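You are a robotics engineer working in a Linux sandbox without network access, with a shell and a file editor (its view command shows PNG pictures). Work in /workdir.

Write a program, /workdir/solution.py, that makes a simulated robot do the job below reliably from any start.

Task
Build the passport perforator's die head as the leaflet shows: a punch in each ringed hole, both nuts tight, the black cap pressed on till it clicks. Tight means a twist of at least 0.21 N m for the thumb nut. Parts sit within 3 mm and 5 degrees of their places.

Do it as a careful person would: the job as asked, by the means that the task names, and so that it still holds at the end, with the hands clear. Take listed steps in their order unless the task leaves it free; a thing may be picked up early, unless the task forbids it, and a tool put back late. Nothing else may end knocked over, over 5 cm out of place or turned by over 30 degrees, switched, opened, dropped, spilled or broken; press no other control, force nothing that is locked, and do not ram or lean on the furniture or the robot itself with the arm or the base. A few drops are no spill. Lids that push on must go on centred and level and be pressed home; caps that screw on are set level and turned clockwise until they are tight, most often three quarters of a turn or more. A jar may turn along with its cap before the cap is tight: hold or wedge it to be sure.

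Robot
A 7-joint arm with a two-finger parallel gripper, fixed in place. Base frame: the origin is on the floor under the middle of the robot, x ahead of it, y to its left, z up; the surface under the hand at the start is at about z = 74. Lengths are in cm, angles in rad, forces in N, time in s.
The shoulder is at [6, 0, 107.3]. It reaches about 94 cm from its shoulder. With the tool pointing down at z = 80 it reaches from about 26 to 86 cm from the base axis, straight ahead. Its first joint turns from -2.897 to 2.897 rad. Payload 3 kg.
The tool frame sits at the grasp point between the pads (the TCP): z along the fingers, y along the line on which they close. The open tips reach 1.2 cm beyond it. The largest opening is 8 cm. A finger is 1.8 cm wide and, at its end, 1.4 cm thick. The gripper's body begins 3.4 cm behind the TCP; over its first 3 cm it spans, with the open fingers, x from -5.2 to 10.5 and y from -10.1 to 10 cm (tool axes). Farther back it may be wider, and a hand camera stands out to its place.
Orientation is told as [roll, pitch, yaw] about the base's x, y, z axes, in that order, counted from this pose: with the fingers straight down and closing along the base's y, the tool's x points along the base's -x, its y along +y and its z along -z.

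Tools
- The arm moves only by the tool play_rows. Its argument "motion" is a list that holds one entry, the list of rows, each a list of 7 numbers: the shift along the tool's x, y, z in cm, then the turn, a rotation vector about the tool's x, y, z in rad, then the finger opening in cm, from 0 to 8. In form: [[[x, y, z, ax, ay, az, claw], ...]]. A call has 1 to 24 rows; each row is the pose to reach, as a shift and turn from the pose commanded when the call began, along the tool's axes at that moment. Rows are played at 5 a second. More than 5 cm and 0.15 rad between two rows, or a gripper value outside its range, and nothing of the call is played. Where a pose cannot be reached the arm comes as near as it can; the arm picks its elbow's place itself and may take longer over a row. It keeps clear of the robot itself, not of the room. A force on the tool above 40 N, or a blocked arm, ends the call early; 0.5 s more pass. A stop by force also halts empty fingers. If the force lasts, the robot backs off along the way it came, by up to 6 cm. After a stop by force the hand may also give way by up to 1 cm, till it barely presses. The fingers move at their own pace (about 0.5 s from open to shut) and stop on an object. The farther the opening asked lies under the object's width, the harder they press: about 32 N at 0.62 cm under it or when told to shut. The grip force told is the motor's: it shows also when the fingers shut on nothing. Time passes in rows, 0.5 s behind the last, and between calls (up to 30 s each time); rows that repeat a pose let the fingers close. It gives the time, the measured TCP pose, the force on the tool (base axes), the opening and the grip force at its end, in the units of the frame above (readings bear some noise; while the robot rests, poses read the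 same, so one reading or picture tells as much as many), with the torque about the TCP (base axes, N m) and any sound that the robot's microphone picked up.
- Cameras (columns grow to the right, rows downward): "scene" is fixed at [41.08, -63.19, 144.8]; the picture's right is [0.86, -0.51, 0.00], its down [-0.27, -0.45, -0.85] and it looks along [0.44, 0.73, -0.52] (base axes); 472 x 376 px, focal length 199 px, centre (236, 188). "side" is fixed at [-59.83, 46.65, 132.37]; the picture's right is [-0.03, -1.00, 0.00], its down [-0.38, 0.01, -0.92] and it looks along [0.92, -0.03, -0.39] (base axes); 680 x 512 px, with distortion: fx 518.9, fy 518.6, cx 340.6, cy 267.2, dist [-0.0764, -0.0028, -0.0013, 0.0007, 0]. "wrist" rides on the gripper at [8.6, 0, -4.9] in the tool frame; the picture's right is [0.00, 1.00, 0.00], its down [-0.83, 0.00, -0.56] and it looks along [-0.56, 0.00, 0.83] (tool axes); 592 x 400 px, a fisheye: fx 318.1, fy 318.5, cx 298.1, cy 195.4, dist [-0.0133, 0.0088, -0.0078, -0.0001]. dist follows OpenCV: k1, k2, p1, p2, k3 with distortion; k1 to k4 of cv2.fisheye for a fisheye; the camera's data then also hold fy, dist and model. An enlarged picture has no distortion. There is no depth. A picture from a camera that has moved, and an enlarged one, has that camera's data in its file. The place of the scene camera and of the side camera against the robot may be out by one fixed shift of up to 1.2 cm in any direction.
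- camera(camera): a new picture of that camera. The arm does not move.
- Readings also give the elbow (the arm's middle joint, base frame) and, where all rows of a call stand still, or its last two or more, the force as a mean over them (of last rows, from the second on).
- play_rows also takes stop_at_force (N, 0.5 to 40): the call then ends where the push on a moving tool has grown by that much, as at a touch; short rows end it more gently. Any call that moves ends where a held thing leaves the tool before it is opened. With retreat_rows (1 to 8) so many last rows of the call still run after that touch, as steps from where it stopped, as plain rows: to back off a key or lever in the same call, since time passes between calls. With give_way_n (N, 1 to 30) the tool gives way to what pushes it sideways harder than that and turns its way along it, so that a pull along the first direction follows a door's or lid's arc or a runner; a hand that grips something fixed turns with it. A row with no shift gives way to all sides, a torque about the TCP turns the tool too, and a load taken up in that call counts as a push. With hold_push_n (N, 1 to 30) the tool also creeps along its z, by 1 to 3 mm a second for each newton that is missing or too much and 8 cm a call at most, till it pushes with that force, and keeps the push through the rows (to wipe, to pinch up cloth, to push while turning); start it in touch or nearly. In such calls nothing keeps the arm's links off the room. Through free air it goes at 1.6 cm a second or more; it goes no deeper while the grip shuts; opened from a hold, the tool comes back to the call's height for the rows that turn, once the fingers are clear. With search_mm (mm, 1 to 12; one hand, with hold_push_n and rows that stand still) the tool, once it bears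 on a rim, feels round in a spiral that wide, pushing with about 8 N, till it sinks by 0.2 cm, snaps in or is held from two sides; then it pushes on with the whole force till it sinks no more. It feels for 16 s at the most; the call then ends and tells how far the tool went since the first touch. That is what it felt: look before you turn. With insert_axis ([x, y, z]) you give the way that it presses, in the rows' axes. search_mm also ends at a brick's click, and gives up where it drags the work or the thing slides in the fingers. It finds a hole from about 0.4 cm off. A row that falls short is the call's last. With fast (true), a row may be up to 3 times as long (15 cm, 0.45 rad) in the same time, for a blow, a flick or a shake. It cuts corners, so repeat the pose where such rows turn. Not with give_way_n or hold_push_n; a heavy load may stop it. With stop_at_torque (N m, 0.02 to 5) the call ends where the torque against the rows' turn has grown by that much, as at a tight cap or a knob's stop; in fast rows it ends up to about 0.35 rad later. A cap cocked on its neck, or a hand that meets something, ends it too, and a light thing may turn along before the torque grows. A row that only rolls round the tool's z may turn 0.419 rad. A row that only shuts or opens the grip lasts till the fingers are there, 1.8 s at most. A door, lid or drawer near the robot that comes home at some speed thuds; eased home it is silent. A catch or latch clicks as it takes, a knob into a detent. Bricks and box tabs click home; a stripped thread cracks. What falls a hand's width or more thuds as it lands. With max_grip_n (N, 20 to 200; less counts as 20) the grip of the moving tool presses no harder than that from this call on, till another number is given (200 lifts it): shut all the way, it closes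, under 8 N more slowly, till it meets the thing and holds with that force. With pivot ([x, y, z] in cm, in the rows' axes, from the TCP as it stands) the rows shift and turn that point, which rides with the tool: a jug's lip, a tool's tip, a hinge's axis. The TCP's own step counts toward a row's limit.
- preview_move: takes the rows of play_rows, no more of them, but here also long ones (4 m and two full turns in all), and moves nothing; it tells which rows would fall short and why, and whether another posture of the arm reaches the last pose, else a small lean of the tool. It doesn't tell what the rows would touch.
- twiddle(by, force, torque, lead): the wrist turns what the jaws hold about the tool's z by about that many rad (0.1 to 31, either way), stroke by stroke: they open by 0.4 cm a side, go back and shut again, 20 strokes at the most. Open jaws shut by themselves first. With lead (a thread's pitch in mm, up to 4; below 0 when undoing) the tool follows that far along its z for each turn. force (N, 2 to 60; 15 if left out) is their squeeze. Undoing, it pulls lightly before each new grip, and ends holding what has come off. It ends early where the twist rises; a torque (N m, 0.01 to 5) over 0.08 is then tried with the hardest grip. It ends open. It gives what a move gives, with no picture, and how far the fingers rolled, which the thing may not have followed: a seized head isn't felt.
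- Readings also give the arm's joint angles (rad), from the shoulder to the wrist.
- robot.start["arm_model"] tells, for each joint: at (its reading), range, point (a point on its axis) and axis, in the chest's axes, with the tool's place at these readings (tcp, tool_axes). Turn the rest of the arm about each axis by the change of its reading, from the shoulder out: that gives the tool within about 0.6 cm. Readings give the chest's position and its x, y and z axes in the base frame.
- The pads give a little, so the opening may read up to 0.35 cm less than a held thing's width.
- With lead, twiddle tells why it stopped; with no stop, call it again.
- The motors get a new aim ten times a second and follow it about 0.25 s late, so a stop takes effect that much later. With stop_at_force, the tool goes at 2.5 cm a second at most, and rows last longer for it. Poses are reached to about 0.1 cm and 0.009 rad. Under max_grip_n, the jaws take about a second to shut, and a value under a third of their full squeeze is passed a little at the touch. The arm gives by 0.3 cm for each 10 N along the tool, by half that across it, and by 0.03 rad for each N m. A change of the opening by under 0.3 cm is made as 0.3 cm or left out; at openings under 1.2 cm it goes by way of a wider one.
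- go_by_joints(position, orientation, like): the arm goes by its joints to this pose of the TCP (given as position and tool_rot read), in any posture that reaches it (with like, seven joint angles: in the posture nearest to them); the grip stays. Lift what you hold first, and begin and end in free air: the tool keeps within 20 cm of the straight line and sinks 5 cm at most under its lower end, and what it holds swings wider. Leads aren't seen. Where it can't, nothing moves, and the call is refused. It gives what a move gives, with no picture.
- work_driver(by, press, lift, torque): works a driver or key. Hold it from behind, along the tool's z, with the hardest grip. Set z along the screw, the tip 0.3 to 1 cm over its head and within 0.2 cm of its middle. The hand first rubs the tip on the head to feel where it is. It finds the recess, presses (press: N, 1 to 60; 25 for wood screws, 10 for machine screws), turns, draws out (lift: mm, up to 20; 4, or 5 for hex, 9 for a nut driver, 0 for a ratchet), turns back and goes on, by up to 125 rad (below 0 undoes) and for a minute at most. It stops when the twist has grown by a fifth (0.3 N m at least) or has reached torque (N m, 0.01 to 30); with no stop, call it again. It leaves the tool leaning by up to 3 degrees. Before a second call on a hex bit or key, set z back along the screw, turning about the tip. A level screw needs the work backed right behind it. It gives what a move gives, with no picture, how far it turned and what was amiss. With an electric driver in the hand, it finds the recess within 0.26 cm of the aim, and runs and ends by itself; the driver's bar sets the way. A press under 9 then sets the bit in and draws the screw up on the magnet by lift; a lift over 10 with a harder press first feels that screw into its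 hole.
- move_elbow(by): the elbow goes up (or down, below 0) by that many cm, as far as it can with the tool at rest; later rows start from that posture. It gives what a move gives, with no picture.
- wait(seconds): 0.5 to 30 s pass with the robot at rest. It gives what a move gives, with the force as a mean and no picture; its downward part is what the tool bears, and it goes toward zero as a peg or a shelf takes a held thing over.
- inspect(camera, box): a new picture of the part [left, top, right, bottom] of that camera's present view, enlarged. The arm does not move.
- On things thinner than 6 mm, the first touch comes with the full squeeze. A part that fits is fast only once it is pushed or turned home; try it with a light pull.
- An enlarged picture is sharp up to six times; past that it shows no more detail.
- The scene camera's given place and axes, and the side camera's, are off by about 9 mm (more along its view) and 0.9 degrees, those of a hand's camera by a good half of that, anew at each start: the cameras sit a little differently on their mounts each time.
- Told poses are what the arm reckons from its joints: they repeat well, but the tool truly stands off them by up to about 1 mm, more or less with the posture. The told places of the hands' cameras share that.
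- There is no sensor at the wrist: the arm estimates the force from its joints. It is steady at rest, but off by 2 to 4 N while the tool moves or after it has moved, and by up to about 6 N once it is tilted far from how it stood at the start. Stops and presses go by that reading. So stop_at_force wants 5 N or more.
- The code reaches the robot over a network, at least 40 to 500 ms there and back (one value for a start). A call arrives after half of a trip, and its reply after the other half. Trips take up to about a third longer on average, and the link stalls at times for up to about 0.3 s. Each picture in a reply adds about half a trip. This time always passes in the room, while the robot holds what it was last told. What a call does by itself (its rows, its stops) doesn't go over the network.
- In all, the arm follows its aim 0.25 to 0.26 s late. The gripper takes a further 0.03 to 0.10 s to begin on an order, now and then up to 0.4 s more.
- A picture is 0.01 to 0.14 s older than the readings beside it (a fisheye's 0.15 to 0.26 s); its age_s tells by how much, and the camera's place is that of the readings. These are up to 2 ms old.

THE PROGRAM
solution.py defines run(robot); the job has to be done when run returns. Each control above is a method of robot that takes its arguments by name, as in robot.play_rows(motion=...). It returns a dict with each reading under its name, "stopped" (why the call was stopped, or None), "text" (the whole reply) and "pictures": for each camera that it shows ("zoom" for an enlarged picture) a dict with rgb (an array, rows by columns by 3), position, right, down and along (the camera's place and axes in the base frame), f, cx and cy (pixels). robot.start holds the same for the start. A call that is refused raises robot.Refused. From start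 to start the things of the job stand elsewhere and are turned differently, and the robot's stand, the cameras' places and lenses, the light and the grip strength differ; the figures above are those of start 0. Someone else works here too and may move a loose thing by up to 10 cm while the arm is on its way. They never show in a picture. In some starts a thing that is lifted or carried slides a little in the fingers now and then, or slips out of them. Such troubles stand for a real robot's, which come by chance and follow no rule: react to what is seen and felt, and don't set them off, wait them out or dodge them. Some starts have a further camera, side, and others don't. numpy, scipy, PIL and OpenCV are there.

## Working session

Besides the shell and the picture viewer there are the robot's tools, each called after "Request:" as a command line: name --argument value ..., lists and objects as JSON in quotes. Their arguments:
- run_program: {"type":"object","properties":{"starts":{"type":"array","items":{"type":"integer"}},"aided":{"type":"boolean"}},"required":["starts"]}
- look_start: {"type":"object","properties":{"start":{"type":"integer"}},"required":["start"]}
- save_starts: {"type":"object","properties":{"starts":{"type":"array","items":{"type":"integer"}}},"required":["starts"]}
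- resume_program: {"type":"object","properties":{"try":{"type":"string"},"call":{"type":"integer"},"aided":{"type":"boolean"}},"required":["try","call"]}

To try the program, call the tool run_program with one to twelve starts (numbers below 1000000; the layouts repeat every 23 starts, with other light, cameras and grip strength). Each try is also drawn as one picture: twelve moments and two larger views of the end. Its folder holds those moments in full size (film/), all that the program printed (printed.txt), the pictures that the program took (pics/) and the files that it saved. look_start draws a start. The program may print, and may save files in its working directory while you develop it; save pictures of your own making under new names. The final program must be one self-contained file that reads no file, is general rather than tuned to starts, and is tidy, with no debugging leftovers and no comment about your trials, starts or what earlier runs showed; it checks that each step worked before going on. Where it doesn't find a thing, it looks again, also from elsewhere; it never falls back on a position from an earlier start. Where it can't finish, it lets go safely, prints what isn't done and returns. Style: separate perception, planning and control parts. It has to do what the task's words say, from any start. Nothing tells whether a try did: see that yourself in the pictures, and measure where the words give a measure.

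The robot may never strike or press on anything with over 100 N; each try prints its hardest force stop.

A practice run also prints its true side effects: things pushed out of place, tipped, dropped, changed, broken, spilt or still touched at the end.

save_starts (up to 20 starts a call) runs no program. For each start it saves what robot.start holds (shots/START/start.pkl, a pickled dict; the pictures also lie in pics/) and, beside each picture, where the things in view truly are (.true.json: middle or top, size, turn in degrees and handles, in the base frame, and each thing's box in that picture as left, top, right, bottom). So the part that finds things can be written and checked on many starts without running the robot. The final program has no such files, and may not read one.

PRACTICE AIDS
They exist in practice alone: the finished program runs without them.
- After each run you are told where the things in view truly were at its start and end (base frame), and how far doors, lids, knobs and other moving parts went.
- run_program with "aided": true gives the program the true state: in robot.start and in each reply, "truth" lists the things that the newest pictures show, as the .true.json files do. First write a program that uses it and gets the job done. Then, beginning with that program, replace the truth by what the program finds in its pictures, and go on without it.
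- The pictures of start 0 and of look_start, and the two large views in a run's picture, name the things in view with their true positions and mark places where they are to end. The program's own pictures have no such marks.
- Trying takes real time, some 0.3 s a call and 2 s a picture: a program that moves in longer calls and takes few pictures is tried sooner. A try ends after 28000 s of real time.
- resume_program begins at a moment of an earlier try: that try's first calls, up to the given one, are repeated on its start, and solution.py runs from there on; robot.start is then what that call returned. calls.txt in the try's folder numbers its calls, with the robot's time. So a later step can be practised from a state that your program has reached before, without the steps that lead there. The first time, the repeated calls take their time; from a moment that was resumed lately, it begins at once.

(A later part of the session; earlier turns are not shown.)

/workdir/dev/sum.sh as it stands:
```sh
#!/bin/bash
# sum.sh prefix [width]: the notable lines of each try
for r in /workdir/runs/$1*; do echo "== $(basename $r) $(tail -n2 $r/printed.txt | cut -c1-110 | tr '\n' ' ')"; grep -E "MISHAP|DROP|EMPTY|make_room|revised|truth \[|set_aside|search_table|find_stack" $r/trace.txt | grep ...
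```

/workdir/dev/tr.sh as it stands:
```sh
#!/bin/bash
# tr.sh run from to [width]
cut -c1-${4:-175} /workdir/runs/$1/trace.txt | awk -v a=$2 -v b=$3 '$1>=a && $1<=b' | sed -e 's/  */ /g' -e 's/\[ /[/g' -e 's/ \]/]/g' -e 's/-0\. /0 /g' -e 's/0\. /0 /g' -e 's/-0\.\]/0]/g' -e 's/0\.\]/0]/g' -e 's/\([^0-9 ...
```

Request:
run_program --starts '[17,2,8,5,21]' --aided true

```text
start 17: the program ran to its end; ended at 867 s after 389 calls; force stops 0; side effects: none; picture: runs/045_start17/film.png
truly, at the start (base frame, cm): die shoe middle [34.9, 51.7, 78.5], turned -46.0 degrees; die plate middle [10.0, 56.7, 75.1], turned 22.0 degrees; punch holder middle [20.0, 44.8, 74.5], turned 57.0 degrees; backing plate middle [1.8, 76.5, 75.9], turned -39.0 degrees; die punch middle [61.7, 28.2, 75.9], turned -37.0 degrees; die punch middle [40.2, 56.5, 75.9], turned 32.0 degrees; die punch middle [59.0, 46.0, 75.9], turned 59.0 degrees; die punch middle [21.4, 69.1, 75.9], turned -48.0 degrees; die punch middle [55.0, 24.3, 75.9], turned -157.0 degrees; die punch middle [73.8, 35.8, 75.9], turned -83.0 degrees; die punch middle [50.5, 26.0, 75.9], turned -79.0 degrees; die punch middle [40.6, 39.7, 75.9], turned -8.0 degrees; urethane spring middle [43.0, 20.0, 75.2], turned 11.0 degrees; urethane spring middle [44.1, 29.8, 75.2], turned -125.0 degrees; thumb nut middle [31.6, 31.5, 74.7], turned 24.0 degrees; thumb nut middle [28.9, 40.7, 74.7], turned -88.0 degrees
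truly, at the end (base frame, cm): die shoe middle [34.9, 51.7, 78.5], turned -46.0 degrees; die plate middle [34.9, 51.8, 76.1], turned -46.0 degrees; punch holder middle [34.9, 51.7, 79.4], turned 134.0 degrees; backing plate middle [34.8, 51.7, 81.7], turned -46.0 degrees; die punch middle [33.5, 50.5, 79.0], turned -145.0 degrees; die punch middle [36.2, 52.9, 79.0], turned -2.0 degrees; die punch middle [36.3, 50.2, 79.0], turned 126.0 degrees; die punch middle [36.5, 47.4, 79.0], turned -106.0 degrees; die punch middle [33.4, 53.3, 79.0], turned 45.0 degrees; die punch middle [39.1, 49.9, 79.0], turned -37.0 degrees; die punch middle [30.7, 53.5, 79.0], turned -113.0 degrees; die punch middle [33.3, 56.0, 79.0], turned -162.0 degrees; urethane spring middle [30.1, 56.7, 77.6], turned 54.0 degrees; urethane spring middle [39.7, 46.6, 77.6], turned -114.0 degrees; thumb nut middle [31.6, 31.5, 74.7], turned 24.0 degrees; thumb nut middle [28.9, 40.7, 74.7], turned -88.0 degrees
Stopped: dev stop. Not done: seat a thumb nut (2x), run down a thumb nut (2x), tighten a thumb nut (2x), seat a cap (1x), press the cap home (1x).
calls 389 sim 867 real 1187 cpu 274 drops 0 MB 218

start 2: the program ran to its end; ended at 1105 s after 479 calls; force stops 0; side effects: none; picture: runs/045_start2/film.png
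truly, at the start (base frame, cm): die shoe middle [49.7, 37.4, 78.5], turned -148.0 degrees; die plate middle [20.8, 47.3, 75.1], turned 93.0 degrees; punch holder middle [28.5, 57.5, 75.9], turned -37.0 degrees; backing plate middle [33.7, 64.6, 76.2], turned -37.0 degrees; die punch middle [75.8, 7.2, 75.9], turned -135.0 degrees; die punch middle [49.2, 53.8, 75.9], turned -109.0 degrees; die punch middle [41.3, 43.8, 75.9], turned -17.0 degrees; die punch middle [40.1, 21.2, 75.9], turned -48.0 degrees; die punch middle [78.4, 10.0, 75.9], turned 118.0 degrees; die punch middle [68.9, 33.6, 75.9], turned 27.0 degrees; die punch middle [52.8, 26.2, 75.9], turned -167.0 degrees; die punch middle [61.4, 21.6, 75.9], turned -57.0 degrees; urethane spring middle [58.2, 18.6, 75.2], turned 159.0 degrees; urethane spring middle [52.2, 14.0, 75.2], turned 127.0 degrees; thumb nut middle [58.5, 32.7, 74.7], turned 180.0 degrees; thumb nut middle [65.4, 14.9, 74.7], turned 119.0 degrees
truly, at the end (base frame, cm): die shoe middle [49.7, 37.3, 78.5], turned -148.0 degrees; die plate middle [49.8, 37.3, 76.1], turned 32.0 degrees; punch holder middle [49.8, 37.3, 79.4], turned -148.0 degrees; backing plate middle [49.6, 37.3, 81.7], turned -148.0 degrees; die punch middle [48.0, 36.2, 79.0], turned -67.0 degrees; die punch middle [50.7, 35.8, 79.0], turned 79.0 degrees; die punch middle [51.6, 38.4, 79.0], turned 129.0 degrees; die punch middle [52.3, 41.0, 79.0], turned -175.0 degrees; die punch middle [47.2, 33.5, 79.0], turned 133.0 degrees; die punch middle [45.2, 36.5, 79.0], turned 132.0 degrees; die punch middle [54.3, 38.0, 79.0], turned 76.0 degrees; die punch middle [48.8, 38.9, 79.0], turned -175.0 degrees; urethane spring middle [43.8, 33.5, 77.6], turned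 -170.0 degrees; urethane spring middle [55.6, 41.0, 77.6], turned 141.0 degrees; thumb nut middle [58.5, 32.7, 74.7], turned 180.0 degrees; thumb nut middle [65.4, 14.9, 74.7], turned 119.0 degrees
Stopped: dev stop. Not done: seat a thumb nut (2x), run down a thumb nut (2x), tighten a thumb nut (2x), seat a cap (1x), press the cap home (1x).
calls 479 sim 1104 real 1421 cpu 225 drops 0 MB 220

start 8: the program ran to its end; ended at 1107 s after 475 calls; force stops 0; side effects: none; picture: runs/045_start8/film.png
truly, at the start (base frame, cm): die shoe middle [43.3, 38.9, 78.5], turned 132.0 degrees; die plate middle [19.6, 45.2, 75.2], turned 87.0 degrees; punch holder middle [28.6, 59.3, 75.9], turned -56.0 degrees; backing plate middle [31.6, 71.3, 76.1], turned -42.0 degrees; die punch middle [88.8, 26.2, 75.9], turned 168.0 degrees; die punch middle [57.4, 36.2, 75.9], turned -27.0 degrees; die punch middle [58.8, 26.2, 75.9], turned 43.0 degrees; die punch middle [57.0, 41.2, 75.9], turned 91.0 degrees; die punch middle [68.8, 3.5, 75.9], turned 148.0 degrees; die punch middle [45.9, 26.1, 75.9], turned 159.0 degrees; die punch middle [45.1, 16.9, 75.9], turned 86.0 degrees; die punch middle [59.8, 29.7, 75.9], turned -52.0 degrees; urethane spring middle [50.7, 49.6, 75.2], turned 43.0 degrees; urethane spring middle [55.6, 8.9, 75.2], turned -158.0 degrees; thumb nut middle [33.6, 33.7, 74.7], turned -38.0 degrees; thumb nut middle [51.6, 25.6, 74.7], turned -173.0 degrees
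truly, at the end (base frame, cm): die shoe middle [43.4, 38.9, 78.5], turned 132.0 degrees; die plate middle [43.4, 38.9, 76.1], turned 131.0 degrees; punch holder middle [43.4, 38.8, 79.4], turned -48.0 degrees; backing plate middle [43.3, 38.9, 81.7], turned 131.0 degrees; die punch middle [47.4, 36.9, 79.0], turned 15.0 degrees; die punch middle [44.7, 40.1, 79.0], turned -40.0 degrees; die punch middle [42.0, 40.5, 79.0], turned 25.0 degrees; die punch middle [44.8, 34.5, 79.0], turned 86.0 degrees; die punch middle [44.7, 37.3, 79.0], turned 69.0 degrees; die punch middle [41.9, 43.2, 79.0], turned 160.0 degrees; die punch middle [39.3, 40.8, 79.0], turned 126.0 degrees; die punch middle [42.0, 37.6, 79.0], turned 13.0 degrees; urethane spring middle [48.0, 33.7, 77.6], turned 31.0 degrees; urethane spring middle [38.8, 44.1, 77.6], turned -117.0 degrees; thumb nut middle [33.6, 33.7, 74.7], turned -38.0 degrees; thumb nut middle [51.6, 25.6, 74.7], turned -173.0 degrees
Stopped: dev stop. Not done: seat a thumb nut (2x), run down a thumb nut (2x), tighten a thumb nut (2x), seat a cap (1x), press the cap home (1x).
calls 475 sim 1107 real 1340 cpu 196 drops 0 MB 209

start 5: the program ran to its end; ended at 257 s after 111 calls; force stops 0; side effects: none; picture: runs/045_start5/film.png
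truly, at the start (base frame, cm): die shoe middle [57.0, 34.5, 78.5], turned -39.0 degrees; die plate middle [27.0, 37.7, 74.3], turned -54.0 degrees; punch holder middle [43.3, 75.6, 74.5], turned 25.0 degrees; backing plate middle [53.5, 55.2, 75.8], turned -44.0 degrees; die punch middle [65.3, 25.3, 75.9], turned -45.0 degrees; die punch middle [43.7, 36.0, 75.9], turned 123.0 degrees; die punch middle [69.1, 34.2, 75.9], turned -99.0 degrees; die punch middle [73.8, -1.9, 75.9], turned -34.0 degrees; die punch middle [53.3, 15.5, 75.9], turned 147.0 degrees; die punch middle [58.9, 19.0, 75.9], turned 171.0 degrees; die punch middle [65.1, 39.8, 75.9], turned 37.0 degrees; die punch middle [49.8, 24.3, 75.9], turned 128.0 degrees; urethane spring middle [55.3, 9.4, 75.2], turned 76.0 degrees; urethane spring middle [83.5, 27.1, 75.2], turned -58.0 degrees; thumb nut middle [65.3, 15.4, 74.7], turned -135.0 degrees; thumb nut middle [75.9, 9.3, 74.7], turned 81.0 degrees
truly, at the end (base frame, cm): die shoe middle [57.0, 34.5, 78.5], turned -39.0 degrees; die plate middle [27.0, 37.7, 74.3], turned -54.0 degrees; punch holder middle [43.3, 75.6, 74.5], turned 25.0 degrees; backing plate middle [21.9, 70.3, 74.8], turned 38.0 degrees; die punch middle [65.3, 25.3, 75.9], turned -45.0 degrees; die punch middle [43.7, 36.0, 75.9], turned 123.0 degrees; die punch middle [69.1, 34.2, 75.9], turned -99.0 degrees; die punch middle [73.8, -1.9, 75.9], turned -34.0 degrees; die punch middle [53.3, 15.5, 75.9], turned 147.0 degrees; die punch middle [58.9, 19.0, 75.9], turned 171.0 degrees; die punch middle [65.1, 39.8, 75.9], turned 37.0 degrees; die punch middle [49.8, 24.3, 75.9], turned 128.0 degrees; urethane spring middle [55.3, 9.4, 75.2], turned 76.0 degrees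; urethane spring middle [83.5, 27.1, 75.2], turned -58.0 degrees; thumb nut middle [65.3, 15.4, 74.7], turned -135.0 degrees; thumb nut middle [75.9, 9.3, 74.7], turned 81.0 degrees
Stopped: list index out of range. Not done: seat a die plate (1x), seat a spring (2x), seat a punch holder (1x), seat a punch (8x), seat a backing plate (1x), seat a thumb nut (2x), run down a thumb nut (2x), tighten a thumb nut (2x), seat a cap (1x), press the cap home (1x).
calls 111 sim 257 real 366 cpu 84 drops 0 MB 203

start 21: the program ran to its end; ended at 987 s after 456 calls; force stops 0; side effects: none; picture: runs/045_start21/film.png
truly, at the start (base frame, cm): die shoe middle [41.7, 43.7, 78.5], turned 141.0 degrees; die plate middle [14.5, 43.7, 75.1], turned 143.0 degrees; punch holder middle [24.1, 55.1, 75.9], turned -37.0 degrees; backing plate middle [29.7, 71.5, 74.8], turned -14.0 degrees; die punch middle [39.6, 25.7, 75.9], turned 165.0 degrees; die punch middle [79.3, 24.0, 75.9], turned -100.0 degrees; die punch middle [46.1, 23.4, 75.9], turned 121.0 degrees; die punch middle [59.1, 36.6, 75.9], turned 119.0 degrees; die punch middle [51.3, 13.2, 75.9], turned -81.0 degrees; die punch middle [59.7, 15.6, 75.9], turned -32.0 degrees; die punch middle [83.2, 14.1, 75.9], turned 37.0 degrees; die punch middle [51.1, 28.4, 75.9], turned 3.0 degrees; urethane spring middle [30.6, 26.7, 75.2], turned 121.0 degrees; urethane spring middle [36.8, 19.2, 75.2], turned 153.0 degrees; thumb nut middle [72.1, 30.6, 74.7], turned -20.0 degrees; thumb nut middle [84.7, 21.5, 74.7], turned 129.0 degrees
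truly, at the end (base frame, cm): die shoe middle [41.7, 43.7, 78.5], turned 141.0 degrees; die plate middle [41.6, 43.6, 76.1], turned 141.0 degrees; punch holder middle [41.7, 43.6, 79.4], turned -39.0 degrees; backing plate middle [41.7, 43.6, 81.7], turned -39.0 degrees; die punch middle [37.3, 44.8, 79.0], turned 104.0 degrees; die punch middle [43.8, 39.6, 79.0], turned -13.0 degrees; die punch middle [40.1, 45.0, 79.0], turned -11.0 degrees; die punch middle [43.3, 42.2, 79.0], turned -41.0 degrees; die punch middle [39.5, 47.6, 79.0], turned -54.0 degrees; die punch middle [42.8, 45.0, 79.0], turned -48.0 degrees; die punch middle [46.1, 42.3, 79.0], turned -173.0 degrees; die punch middle [40.5, 42.2, 79.0], turned 114.0 degrees; urethane spring middle [47.1, 39.3, 77.6], turned 119.0 degrees; urethane spring middle [36.2, 48.0, 77.6], turned -152.0 degrees; thumb nut middle [72.1, 30.6, 74.7], turned -20.0 degrees; thumb nut middle [84.7, 21.5, 74.7], turned 129.0 degrees
Stopped: dev stop. Not done: seat a thumb nut (2x), run down a thumb nut (2x), tighten a thumb nut (2x), seat a cap (1x), press the cap home (1x).
calls 456 sim 987 real 1241 cpu 207 drops 0 MB 217
```

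```bash
cd /workdir && dev/sum.sh 045 190 16; tail -n 30 runs/045_start5/trace.txt | cut -c1-200
```

```text
== 045_start17 Stopped: dev stop. Not done: seat a thumb nut (2x), run down a thumb nut (2x), tighten a thumb nut (2x), seat  calls 389 sim 867 real 1187 cpu 274 drops 0 MB 218 
50 new
59 new
68 new
77 new
86 new
95 new
104 new
113 new
122 new
131 new
140 new
149 new
== 045_start2 Stopped: dev stop. Not done: seat a thumb nut (2x), run down a thumb nut (2x), tighten a thumb nut (2x), seat  calls 479 sim 1104 real 1421 cpu 225 drops 0 MB 220 
46 new
53 > set_aside
68 new backing plate@[5.98 69.97 75.61]T3.13 err [-0.02 -0.04 0.04]
68 DROP flipped backing plate
75 > set_aside
89 new backing plate@[11.34 75.24 73.94] err [-0.07 0.05 -0.09]
89 DROP righted ['backing plate@[11.34 75.24 73.94]']
98 new
105 > set_aside
121 new backing plate@[6.94 69.89 75.63]T3.13 err [-0.06 -0.01 0.05]
121 DROP flipped backing plate
134 > set_aside
150 new backing plate@[12.34 75.08 73.88] err [0.03 0.09 -0.15]
150 DROP righted ['backing plate@[12.34 75.08 73.88]']
159 new
166 > set_aside
== 045_start21 Stopped: dev stop. Not done: seat a thumb nut (2x), run down a thumb nut (2x), tighten a thumb nut (2x), seat  calls 456 sim 987 real 1241 cpu 207 drops 0 MB 217 
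50 new
57 > set_aside
72 new backing plate@[64.72 6.63 75.59]T3.14 err [0.02 0.03 0.02]
72 DROP flipped backing plate
80 > set_aside
95 new backing plate@[61.03 2.64 73.93] err [0.04 0.04 -0.1]
95 DROP righted ['backing plate@[61.03 2.64 73.93]']
104 new
114 > set_aside
128 new backing plate@[56.42 3.5 75.59]T3.14 err [0.01 0.11 0.01]
128 DROP flipped backing plate
136 > set_aside
150 new backing plate@[53.43 6.81 73.87] err [0.03 0.11 -0.15]
150 DROP righted ['backing plate@[53.43 6.81 73.87]']
162 new
168 > set_aside
== 045_start5 Stopped: list index out of range. Not done: seat a die plate (1x), seat a spring (2x), seat a punch holder (1x calls 111 sim 257 real 366 cpu 84 drops 0 MB 203 
48 new
54 > set_aside
66 new backing plate@[14.93 64.87 75.64]T3.14 err [0.03 0.07 0.06]
66 DROP flipped backing plate
74 > set_aside
88 new backing plate@[21.78 70.48 73.96] err [-0.02 0.07 -0.06]
88 DROP righted ['backing plate@[21.78 70.48 73.96]']
97 new
104 > set_aside
104 MISHAP there is no free spot for the backing plate
106 > set_aside
106 MISHAP there is no free spot for the backing plate
== 045_start8 Stopped: dev stop. Not done: seat a thumb nut (2x), run down a thumb nut (2x), tighten a thumb nut (2x), seat  calls 475 sim 1107 real 1340 cpu 196 drops 0 MB 209 
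48 new
56 > set_aside
72 new backing plate@[23.37 75.2 75.6]T3.12 err [-0.02 0.08 0.03]
72 DROP flipped backing plate
79 > set_aside
94 new backing plate@[24.54 77.01 73.93] err [0.02 0.03 -0.09]
94 DROP righted ['backing plate@[24.54 77.01 73.93]']
103 new
110 > set_aside
124 new
131 > set_aside
145 new backing plate@[3.62 58.92 75.6]T3.12 err [0.04 0.01 -0.08]
145 DROP flipped backing plate
153 > set_aside
167 new backing plate@[8.92 52.7 73.92] err [0.02 0. -0.11]
167 DROP righted ['backing plate@[8.92 52.7 73.92]']
  80  183.5   > look_round [14.97 65.37 74.  ]
  81  187.3    went [14.59 63.84 93.76]/[-1.86  0.45 -0.  ] e [ 0.05 -0.03  0.  ] q [ 0.38  2.13 -0.63 -2.5 ]
  83  191.4    went [18.01 64.74 93.58]/[2.94 0.2  0.  ] e [-0.02  0.01  0.02] q [ 0.16  1.75 -0.34 -1.3 ]
  85  195.3    went [14.42 61.38 93.38]/[ 1.43  0.15 -0.  ] e [ 0.    0.02 -0.  ] q [ 0.02  1.8  -0.01  0.01]
  87  199.3    went [12.74 65.24 93.68]/[0.04 0.25 0.  ] e [-0.03 -0.05 -0.01] q [-0.11  1.73  0.35  1.17]
  88  199.3    revised: gone | new backing plate@[21.78 70.48 73.96] err [-0.02  0.07 -0.06] | missing []
  88  199.3  DROP righted ['backing plate@[21.78 70.48 73.96]']
  88  199.3  > look_round [21.78 70.47 74.74] 10
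  89  206.6   went [23.09 70.46 84.15]/[-0.05  0.25  0.  ] e [0.01 0.06 0.04] q [-0.12  1.35  0.4   1.11]
  91  210.5   went [21.88 70.85 84.22]/[ 1.35  0.15 -0.  ] e [0.01 0.   0.02] q [-0.01  1.22  0.    0.  ]
  93  214.4   went [20.97 70.7  84.08]/[ 2.85  0.2  -0.  ] e [ 0.   -0.01 -0.09] q [ 0.15  1.41 -0.38 -1.23]
  96  220.0    swung
  96  220.0   went [20.64 67.6  83.72]/[-1.93  0.44  0.  ] e [-0.05  0.02  0.05] q [-0.03  1.94 -0.33 -2.69]
  97  220.0   fit backing plate 0.71 d [-0.01 -0.02  0.02] [-0.01 -0.01  0.  ] err [-0.04  0.06 -0.05]
  97  220.0   revised: gone | new | missing []
  97  220.0  > pick backing plate@[21.76 70.46 74.58]T3.14 .
  99  229.4    swung
  99  229.4   went [21.4  70.04 81.76]/[-2.49  0.61  0.  ] e [ 0.04 -0.11  0.05] q [-0.13  1.73 -1.03 -1.48]
  99  229.4   > take backing plate@[21.76 70.46 74.58]T3.14 w5.6 [21.36 70.15 75.71]/[-2.49  0.6   0.  ]
 101  238.7    feel e [-0.01  0.04 -0.03] 
 102  240.1    fingers 0.0 5.56
 103  242.5    feel e [ 0.03 -0.   -0.01] 
 104  243.7  > set_aside
 104  243.7   MISHAP there is no free spot for the backing plate
 104  243.7  > recover None
 106  245.8  > set_aside
 106  245.8   MISHAP there is no free spot for the backing plate
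 108  253.4  feel e [-0.   -0.01 -0.02] 
 108  253.4  > release [0. 0. 6.]
 109  254.3   fingers 6.6 6.55
```

```bash
cd /workdir && cat src/55_plan.py
```

```text
ROUND_GRIPS = {SPRING: [(1.9, 2.0), (0.6, 2.0)], PUNCH: [(3.3, 1.3)], NUT: [(1.05, 2.8)], CAP: [(1.05, 2.8)],
               BACKING_PLATE: [(1.33, 1.6)]}
FINGER_ROOM = 1.0
HOVER = 6.0
LEAST_DOWN = 0.3


@dataclass
class Grasp:
    """A hand pose at a part, and the part's width there; in a rough grasp the part may turn between the pads."""
    tool: Pose
    width: float
    rough: bool = False

    def fits(self, gap):
        """Whether fingers that have shut to this gap hold the part."""
        return (0.25 if self.rough else self.width - 0.4) < gap < self.width + 0.3


@dataclass
class Load:
    """A part in the hand; the grip is its pose in the tool's frame, and misses count how often it didn't go home."""
    thing: Thing
    grip: Pose
    width: float
    misses: int = 0

    @property
    def upside_down(self):
        """Whether it is the backing plate, held from its underside; it is then stood on end to fall face up."""
        return self.thing.shape is BACKING_PLATE and self.grip.R[2, 2] > 0.5

    def retreat(self, tool):
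        """The shift by which the hand leaves it on the table: up, or back from under a plate that leans on it."""
        return -11 * tool.R[:, 2] if self.upside_down else HOVER * UP


@dataclass
class Placing:
    """A pose for the load, and how far over it the fingers have to let go."""
    goal: Pose
    drop: float


def cheapest(options, further_cost):
    """Of (cost, option) pairs, the best with the further cost added, and its whole cost."""
    best, least = None, np.inf
    for cost, option in sorted(options, key=lambda pair: pair[0]):
        if cost >= least - 0.15:
            break
        cost += further_cost(option)
        if cost < least:
            best, least = option, cost
    return best, least


def slant_cost(axes, camera_dip=0.65):
    """A cost for a hand that doesn't point down, the more so with the camera low."""
    if axes[2, 2] > -LEAST_DOWN or axes[2, 0] < -camera_dip:
        return np.inf
    return np.arccos(min(1, -axes[2, 2])) * 2.2 + 1.2 * max(0, -axes[2, 0]) + 2 * abs(axes[2, 1])


def round_grasps(thing, fineness=1):
    """Grasps across a round part, with their costs; a plate is taken by its shank only at need."""
    first = np.arctan2(thing.pose.R[2, 1], thing.pose.R[2, 0])
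    standing = abs(thing.pose.R[2, 2]) > 0.9
    rolls = (0, -0.15, 0.15) if standing and thing.shape in (SPRING, NUT, CAP) else (0,)
    yaws, pitches = (np.linspace(0, 2 * np.pi, count * fineness, endpoint=False) for count in (24, 48))
    for yaw, pitch, roll in itertools.product(first + yaws, pitches, rolls):
        axes = hand_axes(yaw, pitch, roll)
        world = thing.pose.R @ axes
        if slant_cost(world) == np.inf or abs(world[2, 1]) > 0.45:
            continue
        asides = (0, 0.45 * np.sign(world[2, 0])) if abs(world[2, 0]) > 0.2 else (0,)
        for (height, width), depth, aside in itertools.product(ROUND_GRIPS[thing.shape], (0.4, 0.6, 0.8, 1.05), asides):
            cost = slant_cost(world) + 8 * abs(roll) + depth + 2 * abs(aside) + 4 * (thing.shape in PLATES)
            yield cost, Grasp(thing.pose @ Pose(height * UP - axes @ (-aside, 0, depth), axes), width)


def rough_grasps(thing):
    """Grasps from any side, to take a small part out from between others, with their costs."""
    cloud, axis = thing.cloud(), thing.pose.R[:, 2]
    first, least_share = np.arctan2(axis[1], axis[0]), 0.8 if thing.shape is PUNCH else 0.96
    for skew, pitch in itertools.product(np.arange(48) * np.pi / 24, np.arange(-0.6, 0.61, 0.1)):
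        axes, ahead = hand_axes(first + skew, pitch), hand_axes(first + skew)[:, 0]
        lowest = cloud[:, 2].min() + 1.2 * np.cos(pitch) + 0.9 * abs(np.sin(pitch))
        cost = 9 + slant_cost(axes) + 1.5 * abs(np.sin(2 * skew)) * np.hypot(*axis[:2])
        for aside, lift in itertools.product(np.arange(-1.6, 1.61, 0.4), (0.08, 0.3, 0.6)):
            tool = Pose((*(thing.middle + aside * ahead - 0.7 * axes[:, 2])[:2], lowest + lift), axes)
            x, y, z = tool.inverse()(cloud).T
            between, pinched = y[abs(x) < 1.0], y[(abs(x) < 0.75) & (z < 1.0)]
            if len(pinched) > 0.08 * len(y) and np.ptp(pinched) > least_share * np.ptp(between):
                centred = tool.shifted(axes[:, 1] * (between.min() + between.max()) / 2)
                yield cost - 3 * len(pinched) / len(y), Grasp(centred, np.ptp(between), rough=True)


def imbalance(along, pitch=0.0):
    """A cost for holding a plate off its middle, where its weight may turn it, the more so in the pads' corners."""
    lever = abs(along) * (1 + 3 * abs(pitch))
    return 0.12 * lever ** 2 + 1.5 * max(0, lever - 1.5)


def flat_grasps(thing):
    """Grasps across a plate's width, with their costs; the hand may be more upright than the plate."""
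    thickness = thing.shape.solids[0].high[2]
    lying = thing.pose if thing.pose.R[2, 2] > 0 else turned_over(thing.pose, thing.shape)
    slant = np.arcsin(lying.R[2, 1])
    rolls = np.linspace(0, -slant, int(abs(slant) / 0.045) + 1)
    for end, pitch, roll in itertools.product((0, np.pi), np.arange(-0.75, 0.76, 0.15), rolls):
        axes = turn((roll, 0, 0)) @ hand_axes(end, pitch)
        tips = 1.2 * np.cos(pitch) + 0.9 * abs(np.sin(pitch)) - PLATE_WIDTH / 2 * abs(np.sin(roll))
        for along, bite in itertools.product(np.arange(-6.5, 6.6, 0.5), {thickness - 0.13, 0.47, 0.36, 0.27}):
            cost = 1.5 * abs(pitch) + 4 * abs(roll) + imbalance(along, pitch) + 0.6 / bite
            yield cost, Grasp(lying @ Pose((along, 0, thickness - bite + tips), axes), PLATE_WIDTH)


def face_grasps(thing):
    """Grasps by the faces of a plate that stands on a long edge, with their costs."""
    thickness, upper = thing.shape.solids[0].high[2], np.sign(thing.pose.R[2, 1])
    for end, pitch, roll in itertools.product((0, np.pi), (-0.3, 0, 0.3), np.arange(-0.45, 0.46, 0.15)):
        axes = turn((roll - upper * np.pi / 2, 0, 0)) @ hand_axes(end, pitch)
        for along, depth in itertools.product(range(-6, 7), (-0.3, 0.2, 0.7)):
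            cost = slant_cost(thing.pose.R @ axes) + 4 * abs(roll) + imbalance(along) + 3 - depth
            place = (along, upper * (PLATE_WIDTH / 2 - depth), thickness / 2)
            yield cost, Grasp(thing.pose @ Pose(place, axes), thickness)


def grasps(thing, cramped=False):
    """All grasps of a part, with their costs; for a cramped place there are more, and rough ones too."""
    across = partial(round_grasps, fineness=3 if cramped else 1)
    if thing.shape.round:
        families = [across, rough_grasps] if cramped else [across]
    elif thing.shape is BACKING_PLATE and thing.pose.tilt < 2:
        families = [across, flat_grasps, face_grasps]
    else:
        families = [flat_grasps, face_grasps]
    return [(cost, grasp) for family in families for cost, grasp in family(thing) if grasp.tool.R[2, 2] < -LEAST_DOWN]


def release_tilts(shape):
    """How a part may be tipped about its x and y when it is let go on the table, and its tilt at rest then."""
    if shape in PLATES:
        return [(0, 0, 0), (0.25, 0, 0), (0, 0.45, 0), (0, 0.9, 0), (1.15, 0, 0), (0, 1.2, 0), (0, 1.35, 0)]
    if shape is PUNCH:
        lying = RESTING_TILTS[PUNCH][0]
        return [(0, 0, 0), (lying, 0, lying), (lying + 0.8, 0, lying)]
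    return [(rest + extra, 0, rest) for rest in [0, *RESTING_TILTS[shape]] for extra in (0, 0.22)]


def squeezed(grip, shape):
    """The grip once the pads have squared and centred the part."""
    axis = grip.R[:, 2]
    squared = unit(axis * ([0, 1, 0] if abs(axis[1]) > 0.7 else [1, 0, 1]))
    grip = Pose(R=turn(np.cross(axis, squared))) @ grip
    return grip.shifted([0, -grip(UP * shape.height / 2)[1], 0])


def box_gaps(boxes, points):
    """The distance of each point (a column) from the nearest box."""
    beyond = (np.maximum(box.low[:, None] - points, points - box.high[:, None]) for box in boxes)
    return np.sqrt(np.min([(np.maximum(way, 0) ** 2).sum(0) for way in beyond], axis=0))


BODY_BOXES = [box.grown(0.25) for box in HAND_BOXES]
BODY_CORNERS = np.vstack([box.corners() for box in BODY_BOXES])


def hand_height(tool, gap, load=None):
    """How far the hand, with its load if given, is over the table."""
    x, y, z = abs(tool.R[2])
    lowest = min((BODY_CORNERS @ tool.R[2]).min(), -0.9 * x - (gap / 2 + 1.45) * y - 1.2 * z)
    if load:
        lowest = min(lowest, (load.grip(load.thing.shape.cloud) @ tool.R[2]).min())
    return tool.p[2] + lowest - TABLE


class Planner:
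    """Finds hand poses and paths that the arm reaches and that keep clear of the given things."""

    EASY_REACH = 80.0
    SHUT_FINGER = finger_boxes(0)[1::2]
    LEAFLET_FACE = np.unique(Box((-21.6, 21.6), (-0.1, -0.1), (0.2, 31.0)).surface(0.7), axis=0)

    def __init__(self, kinematics, things, start):
        self.kinematics, self.things, self.start = kinematics, things, start
        clouds = [thing.pose(self.LEAFLET_FACE) if thing.shape is LEAFLET else thing.cloud() for thing in things]
        self.points = np.ascontiguousarray(np.vstack(clouds).T)
        self.tree = cKDTree(self.points.T)

    def clearance(self, tool, gap, enough):
        """The least room between the hand and any thing, as far as it is less than enough."""
        x, y, z = local = tool.R.T @ (self.points - tool.p[:, None])
        np.abs(y, out=y)
        by_body = (z < enough - 3.1) & (y < enough + 10.7) & (x > -5.8 - enough) & (x < enough + 11.8)
        by_fingers = (z < enough + 1.2) & (y < enough + gap / 2 + 2.8) & (abs(x) < enough + 1.1)
        return min(box_gaps(BODY_BOXES, local[:, by_body]).min(initial=enough),
                   box_gaps(self.SHUT_FINGER, local[:, by_fingers] - [[0], [gap / 2], [0]]).min(initial=enough))

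    def load_clearance(self, tool, load, enough):
        local = (tool @ load.grip).inverse()(self.points.T)
        near = local[abs(local).max(1) < load.thing.shape.radius + load.thing.shape.height + enough]
        return min(solid.distance(near).min(initial=enough) for solid in load.thing.shape.solids)

    def room(self, tool, gap, load, enough=2.2):
        """The least room round the hand and its load, if it has one."""
        return min(self.clearance(tool, gap, enough), self.load_clearance(tool, load, enough) if load else enough)

    def strain(self, tool):
        """A cost for the arm's posture; infinite where it doesn't reach or the forearm comes near anything."""
        joints = self.kinematics.solve(tool)
        if joints is None:
            return np.inf
        forearm = np.linspace(*self.kinematics.forward(joints)[1][[3, 5]], 6)
        if forearm[:, 2].min() < TABLE + 9 or self.tree.query(forearm, distance_upper_bound=7.8)[0].min() < np.inf:
            return np.inf
        stretch = ramp(joints[3], 0.95, self.kinematics.ELBOW_BEND)
        return 0.8 * stretch + 0.5 * ramp(abs(joints[2]), 0.2, 0.9) + 0.5 * ramp(abs(joints[4]), 0.5, 2.0)

    def travel(self, tool):
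        return 0.06 * abs(self.kinematics.spin(tool) - self.kinematics.spin(self.start))

    def descent_cost(self, tool, gap, rise):
        """A cost for coming straight down to a pose; infinite where that can't be done."""
        height = hand_height(tool, gap)
        if height < 0.04 or (room := self.clearance(tool, gap, 0.8)) < 0.06:
            return np.inf
        room = min(room, *(self.clearance(tool.raised(lift), gap, 0.8) for lift in (1.2, rise / 2, rise)))
        if room < 0.06 or (strain := self.strain(tool)) == np.inf:
            return np.inf
        return 0.25 / room - 0.25 / 0.8 + 2 * ramp(height, 0.11, 0.04) + strain + self.strain(tool.raised(rise)) / 2

    def grasp(self, thing, use_cost, failed=(), cramped=False):
        """The best grasp, or None, and its cost.

        use_cost rates a load for what follows; hand poses that have failed count against like ones.
        """
        uses, least_gap = {}, 0.12 if thing.shape.round else 0.25

        def failures(tool):
            return sum(tool.distance(pose) + 3 * tool.angle(pose) < 1.5 for pose in failed)

        def further_cost(grasp):
            grip = grasp.tool.inverse() @ thing.pose
            gap = grasp.width + FINGER_ROOM
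            kind = tuple(np.round([*grip.p, *grip.R[:, 2], 0 if thing.shape.round else grip.R[0, 0]], 2))
            if uses.get(kind) == np.inf or (cost := self.descent_cost(grasp.tool, gap, HOVER)) == np.inf:
                return np.inf
            if kind not in uses:
                passed = np.vstack([grip(thing.shape.cloud) - lift * grasp.tool.R[2] for lift in (0, 0.7, 1.4)])
                fits = box_gaps(finger_boxes(gap)[:2] + BODY_BOXES, passed.T).min() > least_gap
                uses[kind] = use_cost(Load(thing, grip, grasp.width)) if fits else np.inf
            return cost + uses[kind]

        options = [(cost + self.travel(g.tool) + failures(g.tool), g) for cost, g in grasps(thing, cramped)]
        return cheapest(options, further_cost)

    def placing(self, load, goals, entry, most_drop):
        """The best way to bring the load straight down to one of the goals, or None, and its cost."""
        back, gap = load.grip.inverse(), load.width + FINGER_ROOM

        def further_cost(placing):
            return self.descent_cost((placing.goal @ back).raised(placing.drop), gap, entry - placing.drop + 2.5)

        slant = partial(slant_cost, camera_dip=1.0) if load.upside_down else slant_cost
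        costs = [(slant(goal.R @ back.R) + self.travel(goal @ back), goal) for goal in goals]
        drops = np.arange(0, most_drop + 0.01, 0.15)
        options = [(cost + 0.5 * drop, Placing(goal, drop)) for cost, goal in costs for drop in drops]
        return cheapest(options, further_cost)

    def stowings(self, load, spots):
        """Ways to set the load down on the spots, the most upright first: each its tilt, placing and resting pose."""
        shape = load.thing.shape
        for tilt, lean, rest in release_tilts(shape):
            yaws = np.arange(0, 2 * np.pi, np.pi / 4 if shape.round else np.pi) if tilt + lean else [0]
            for spot, yaw in itertools.product(spots, yaws):
                fall = shape.bounds.high[0] * (1 - np.cos(lean)) + 3.0 * load.upside_down
                tipped = spot @ resting(shape, tilt, yaw, lean).shifted(fall * turn(yaw * UP)[:, 0])
                placing, _ = self.placing(load, alike(tipped, shape, 24), 3.5, 0.6)
                tool = placing and placing.goal @ load.grip.inverse()
                if placing and self.descent_cost(tool.shifted(load.retreat(tool)), load.width, 0) < np.inf:
                    yield tilt + lean, placing, spot @ resting(shape, rest, yaw)

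    def slides(self, plate, table):
        """Shifts after which a plate lies flat and can be grasped, with their costs; they may push loose parts."""
        flat = Thing(plate.shape, Pose.level(*plate.middle[:2], TABLE, plate.pose.yaw))
        handiest = [grasp.tool for _, grasp in sorted(flat_grasps(flat), key=lambda option: option[0])[:80:2]]
        gap = PLATE_WIDTH + 2 * FINGER_ROOM
        loose = {thing for thing in self.things
                 if thing.shape.round or (thing.shape in PLATES and thing.pose.p[2] < TABLE + 1.6)}
        for heading in flat.pose.yaw + np.arange(16) * np.pi / 8:
            met = set()
            for length in np.arange(1.0, 14.1):
                shift = length * turn(heading * UP)[:, 0]
                met |= {thing for thing in self.things if thing.reached(plate.pose(plate.shape.core) + shift, 0.15)}
                if met - loose or table.inset(flat.cloud() + shift) < 0:
                    break
                standing = [thing for thing in self.things if thing not in met]
                if any(thing.reached(flat.cloud() + shift, -0.2) for thing in standing):
                    continue
                after = Planner(self.kinematics, standing, self.start)
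                if any(after.descent_cost(tool.shifted(shift), gap, HOVER) < np.inf for tool in handiest):
                    yield 0.2 * length + 2 * len(met), shift
                    break

    def dragging(self, plate, table):
        """The best way to drag a plate free with the shut fingers on it, or None: their pose and the shift."""
        cloud = plate.cloud()
        top = cloud[np.linalg.norm((cloud - plate.middle)[:, :2], axis=1) < 1.3][:, 2].max()
        touches = [Pose((*plate.middle[:2], top), hand_axes(plate.pose.yaw + yaw, pitch)) @ Pose(-1.3 * UP)
                   for yaw in np.arange(8) * np.pi / 4 for pitch in (0, -0.25, 0.25, -0.5, 0.5)]
        options = [(cost + slant_cost(tool.R), (tool, shift))
                   for cost, shift in self.slides(plate, table) for tool in touches]
        return cheapest(options, lambda way: self.drag_cost(*way, top - TABLE - plate.shape.height))[0]

    def hauling(self, plate):
        """The best way to drag a plate nearer by its rim when its middle is too far off, or None; as for dragging."""
        def excess(point):
            return max(0, self.kinematics.polar(Pose(point))[0] - self.EASY_REACH)

        bearing, thickness = self.kinematics.bearing(plate.middle), plate.shape.solids[0].high[2]
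        outward, across, _ = turn(bearing * UP).T
        rim = plate.pose(joined(rectangle(PLATE_LENGTH / 2 - 0.8, PLATE_WIDTH / 2 - 0.8, thickness))[0][::3])
        touches = [(excess(spot) + 0.4 * abs((spot - plate.middle) @ across), Pose(spot, axes) @ Pose((0.9, 0, -1.2)))
                   for spot in rim for axes in (hand_axes(bearing + np.pi, pitch) for pitch in (0.5, 0.65, 0.8))]
        touches = [(cost, tool) for cost, tool in touches if self.descent_cost(tool, 0, HOVER) < np.inf]
        touches = sorted(touches, key=lambda touch: touch[0])[:8]
        options = []
        for heading in np.arange(-1.2, 1.21, 0.2):
            for length in np.arange(1.0, 12.1):
                shift = -length * turn(heading * UP) @ outward
                if any(thing.reached(plate.cloud() + shift + 0.2 * UP, 0) for thing in self.things):
                    break
                if (gain := excess(plate.middle) - excess(plate.middle + shift)) > 0.9:
                    options += [(cost + 0.3 * length - gain, (tool, shift)) for cost, tool in touches]
        return cheapest(options, lambda way: self.drag_cost(*way, 0))[0] if plate.pose.tilt < 0.45 else None

    def drag_cost(self, tool, shift, sink):
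        """A cost for the shut fingers' way from a pose along a shift, at the end of which they may have sunk."""
        return sum(self.descent_cost(tool.shifted(way), 0, HOVER) for way in (0, shift / 2, shift - sink * UP)) / 3

    def route(self, end, gap, load=None):
        """Poses from the start to the end, clear of everything; or None."""
        direct = self.arch(self.start, end, gap, load)
        if direct:
            return direct
        first, last = (self.sidestep(pose, gap, load) for pose in (self.start, end))
        middle = self.arch(first, last, gap, load)
        return middle and straight(self.start, first) + middle + straight(last, end)

    def sidestep(self, pose, gap, load):
        """A pose to which the hand can go straight from this one, and that has the most room over it."""
        needed = min(self.room(pose, gap, load), 1.0) - 0.1

        def cost(near):
            steps = straight(pose, near, 1.0)
            if self.strain(near) == np.inf or any(self.room(step, gap, load) < needed for step in steps):
                return np.inf
            return 0.05 * pose.distance(near) - min(self.room(near.raised(lift), gap, load) for lift in range(0, 19, 3))

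        shifts = [shift for reach in (3, 6, 10) for shift in circle(reach, 0, count=10)[0]]
        return min([pose, *map(pose.shifted, shifts)], key=cost)

    def arch(self, start, end, gap, load):
        """Poses from one to another that go up, over or round everything, and down; or None."""
        kinematics = self.kinematics
        first, last = kinematics.polar(start), kinematics.polar(end)
        lowest = max(pose.p[2] + 5.0 - hand_height(pose, gap, load) for pose in (start, end))
        level, widest = max(first[2], last[2], lowest), max(first[0], last[0])
        ends = [(pose, min(self.room(pose, gap, load), 1.0) - 0.1) for pose in (start, end)]

        def passable(pose):
            needed = min(2.2, *(0.8 * end_room + 0.25 * pose.distance(near) for near, end_room in ends))
            return self.room(pose, gap, load) >= needed and hand_height(pose, gap, load) > 0.5

        def via(polar, rise, pull, righted):
            radius, bearing, _, spin, *slant = polar
            turned = [np.clip(spin, kinematics.low[6], kinematics.high[6])] if righted else [spin, *slant]
            return kinematics.from_polar(max(min(radius, widest - pull), 38 + righted), bearing, level + rise, *turned)

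        for detour in sorted(itertools.product((0, 2, 5, 9, 15, 24), (0, 6, 13, 21, 30), (0, 7)), key=sum):
            vias = [via(first, *detour), via(last, *detour)]
            legs = [(a, b) for a, b in zip([start, *vias], [*vias, end]) if a.distance(b) + a.angle(b) > 0.01]
            path = [pose for a, b in legs for pose in kinematics.sweep(a, b) + [b]] or [end]
            if all(map(passable, path)) and all(self.strain(pose) < np.inf for pose in vias + path[1::3]):
                return path
        return None

    def headroom(self, joints, goal, gap, load):
        """How far the hand has to go up before the arm may change its posture; None if that doesn't help."""
        path = [self.kinematics.forward(between)[0] for between in np.linspace(joints, goal, 8)]
        for lift in (0, 3, 6, 10, 15):
            lifted = (pose.raised(lift) for pose in path)
            if all(self.room(pose, gap, load) > 1.8 and hand_height(pose, gap, load) > 1.8 for pose in lifted):
                return lift
        return None

    def viewpoints(self, centre, distance, gap):
        """Hand poses from which the camera sees a place from several sides."""
        poses = []
        for spin, lean in ((-3.0, 0.15), (-1.5, 0.4), (0.0, 0.45), (1.4, 0.35)):
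            axes = hand_axes(self.kinematics.bearing(centre) - spin, CAMERA_SLANT - lean)
            pose = Pose(centre - axes @ (CAMERA_PLACE + distance * CAMERA_AHEAD), axes)
            inward = unit((self.kinematics.points[0] - centre) * [1, 1, 0])
            for pull, rise in ((0, 0), (-8, 0), (7, 3), (14, 6), (21, 9)):
                near = pose.shifted(inward * pull + UP * rise)
                if self.strain(near) < 0.8 and self.clearance(near, gap, 2.0) > 1.9:
                    poses.append(near)
                    break
        return poses if self.kinematics.spin(self.start) < -0.8 else poses[::-1]

    def free_spots(self, shape, table, near):
        """Level poses on the table with room round them for a part and the fingers, the handiest first."""
        outline = shape.bounds.grown(2.5).surface(1.5)
        outline = outline[outline[:, 2] == outline[:, 2].min()]
        taken = cKDTree(self.points[:2].T)
        bearings = self.kinematics.bearing(near) + np.arange(-1.2, 1.21, 0.06)
        yaws = (0,) if shape.round else np.arange(4) * np.pi / 4
        spots = [Pose.level(*self.kinematics.from_polar(radius, bearing, 0, 0).p[:2], TABLE, bearing + yaw)
                 for radius in range(42, 75, 4) for bearing in bearings for yaw in yaws]
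        spots.sort(key=lambda spot: np.linalg.norm(spot.p - near))
        return (spot for spot in spots
                if table.inset(spot(outline)) > 0 and taken.query(spot(outline)[:, :2])[0].min() > 1.2)
```

```bash
cd /workdir && for r in 045_start2 045_start8 045_start21; do echo == $r; grep -E "MISHAP|DROP|set_aside|fill backing|confirm backing|pick backing|drag" runs/$r/trace.txt | sed -e 's/  */ /g' | cut -c1-120 | tail -n 9; done
```

```text
== 045_start2
 201 549.9 MISHAP the die plate doesn't go home
 214 578.9 MISHAP the die plate doesn't go home
 215 580.1 > set_aside .
 433 978.1 > fill backing plate[0. 0. 6.9]
 433 978.1 > pick backing plate@[ 1.21 64.11 75.62]T3.14 .
 433 978.1 > pick backing plate@[ 1.21 64.11 75.62]T3.14 .
 444 1024.1 > set_aside .
 457 1056.5 > pick backing plate@[ 6.83 72.61 73.91] .
 476 1101.2 > confirm backing plate[0. 0. 6.9] backing plate@[49.62 37.31 80.9 ]
== 045_start8
 177 471.7 > pick backing plate@[ 8.93 52.68 74.53]T3.13 .
 184 493.2 > set_aside
 199 530.9 DROP flipped backing plate
 427 972.8 > fill backing plate[0. 0. 6.9]
 427 972.8 > pick backing plate@[ 3.82 59.25 75.58]T3.12 .
 427 972.8 > pick backing plate@[ 3.82 59.25 75.58]T3.12 .
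 435 1009.1 > set_aside .
 451 1049.5 > pick backing plate@[ 9.66 52.67 73.89] .
 472 1103.8 > confirm backing plate[0. 0. 6.9] backing plate@[43.37 38.9 80.91]
== 045_start21
 168 428.4 > set_aside
 181 462.8 DROP flipped backing plate
 315 701.0 MISHAP things have moved round the punch
 414 871.1 > fill backing plate[0. 0. 6.9]
 414 871.1 > pick backing plate@[59.98 2.36 75.65]T3.13 .
 414 871.1 > pick backing plate@[59.98 2.36 75.65]T3.13 .
 421 907.6 > set_aside .
 435 943.2 > pick backing plate@[54.02 7.81 73.82] .
 453 983.8 > confirm backing plate[0. 0. 6.9] backing plate@[41.72 43.66 81.03]
```

```bash
cd /workdir && dev/tr.sh 045_start2 182 245 170 | grep -v went | head -70
```

```text
 184 504.6 fit die plate .89 d [.03 .05 -.04] [0 -.01 0] err [-.02 .08 .01]
 184 504.6 > take die plate@[20.75 47.4 74.82]T.11 w5.6 [20.84 48.3 76.44]/[-1.51 -.08 -.08]
 186 514.8 feel e [.07 .04 -.03] 
 187 516.4 fingers .0 5.6
 188 518.9 feel e [-.07 -.03 -.07] 
 189 520.1 > sight die plate[0 0 1.8]
 191 523.5 load die plate .81 d [.01 .01 .03] [0 0 0] err [.02 .05 -.01]
 191 523.5 load die plate .81 d [.05 -.06 .03] [0 0 0] err [.02 .05 -.01]
 191 523.5 load die plate .81 d [.01 .01 .03] [0 0 0] err [.02 .05 -.01]
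 191 523.5 fit stack .57 d [0 -.11 -.04] [0 0 -.02] err [.02 -.1 -.04]
 191 523.5 stack die shoe [49.71 37.3 73.96] .550 err [.02 -.1 -.04]
 191 523.5 stack die shoe [49.71 37.3 73.95] .550 err [.02 -.1 -.05]
 191 523.5 = drop .45 [49.71 37.3 75.75]/[0 0 .55] grip [-.79 0 1.61]/[3.14 -.15 0]
 191 523.5 > insert die plate[0 0 1.8] drop .45 [49.71 37.3 75.75]/[0 0 .55]
 194 527.8 lined [.02 -.01 .22] [.01 -.05 .02]
 195 530.2 feel e [-.03 .08 5.73] stopped in row 8: the force on the tool changed by
 195 530.2 > wiggle .18
 197 536.4 feel e [0 .01 5.68] stopped in row 3: the force on the tool changed by
 197 536.4 > wiggle .18
 199 542.5 feel e [.01 -.02 5.67] stopped in row 3: the force on the tool changed by
 199 542.5 > wiggle .35
 201 549.9 feel e [-.01 0 3.85] stopped in row 10: the force on the tool changed b
 201 549.9 MISHAP the die plate doesn't go home
 201 549.9 > recover None
 202 551.0 > fill die plate[0 0 1.8]
 202 551.0 > sight die plate[0 0 1.8]
 204 553.1 load die plate .75 d [.04 .03 -.11] [.05 -.08 0] err [.06 .06 .05]
 204 553.1 load die plate .75 d [.05 .02 -.11] [.05 -.08 0] err [.06 .06 .05]
 204 553.1 load die plate .75 d [.04 .03 -.11] [.05 -.08 0] err [.06 .06 .05]
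 204 553.1 fit stack .52 d [.01 -.01 -.08] [0 0 .01] err [.03 -.01 -.08]
 204 553.1 stack die shoe [49.72 37.29 73.92] .556 err [.03 -.01 -.08]
 204 553.1 stack die shoe [49.72 37.29 73.91] .555 err [.03 -.01 -.09]
 204 553.1 = drop .45 [49.72 37.29 75.71]/[0 0 .56] grip [-.73 0 1.71]/[3.14 -.24 0]
 204 553.1 > insert die plate[0 0 1.8] drop .45 [49.72 37.29 75.71]/[0 0 .56]
 207 557.5 lined [0 -.01 .29] [.02 0 -.02]
 208 560.9 feel e [-.01 .03 4.5] stopped in row 14: the force on the tool changed b
 208 560.9 > wiggle .18
 210 567.0 feel e [0 0 4.5] stopped in row 3: the force on the tool changed by
 210 567.0 > wiggle .18
 212 572.9 feel e [0 0 4.49] stopped in row 2: the force on the tool changed by
 212 572.9 > wiggle .35
 214 578.9 feel e [-.01 0 4.49] stopped in row 3: the force on the tool changed by
 214 578.9 MISHAP the die plate doesn't go home
 214 578.9 > recover None
 215 580.1 > fill die plate[0 0 1.8]
 215 580.1 > set_aside .
 216 580.1 load die plate .71 d [.04 .03 -.14] [.05 -.08 0] err [.06 .07 -.02]
 216 580.1 load die plate .71 d [.04 .03 -.14] [.05 -.08 0] err [.06 .07 -.02]
 216 580.1 load die plate .71 d [.04 .03 -.14] [.05 -.08 0] err [.06 .07 -.02]
 218 590.9 feel e [.01 0 0] 
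 218 590.9 > release [0 0 6.]
 219 592.0 fingers 6.6 6.58
 220 593.4 > pick die plate@[59.93 2.29 74.] .
 222 596.1 chk spring .77 d [0 .02 0] [0 0 0] err [-.04 .05 .05]
 222 596.1 chk thumb nut .76 d [.03 -.03 0] [0 0 0] err [.08 .04 .05]
 222 596.1 fit die plate .93 d [0 .01 -.03] [0 0 0] err [.03 0 -.03]
 222 596.1 > take die plate@[59.93 2.3 73.97] w5.6 [60.67 1.62 75.41]/[2.4 0 0]
 224 602.8 feel e [.03 .02 0] 
 225 604.5 fingers .0 5.6
 226 606.9 feel e [-.02 -.03 -.01] 
 227 608.2 > sight die plate[0 0 1.8]
 229 612.9 load die plate .82 d [0 0 .04] [0 0 0] err [.03 .09 .07]
 229 612.9 load die plate .82 d [-.01 .02 .04] [0 0 0] err [.03 .09 .07]
 229 612.9 load die plate .82 d [0 0 .04] [0 0 0] err [.03 .09 .07]
 229 612.9 fit stack .56 d [.02 .05 -.04] [0 0 0] err [.05 .03 -.04]
 229 612.9 stack die shoe [49.74 37.33 73.96] .556 err [.05 .03 -.04]
 229 612.9 stack die shoe [49.74 37.34 73.96] .557 err [.05 .04 -.04]
 229 612.9 = drop .30 [49.74 37.34 75.76]/[0 0 -2.59] grip [-.99 0 1.33]/[0 0 0]
 229 612.9 > insert die plate[0 0 1.8] drop .30 [49.74 37.34 75.76]/[0 0 -2.59]
 232 617.5 lined [.03 -.01 .22] [-.01 -.03 -.04]
```

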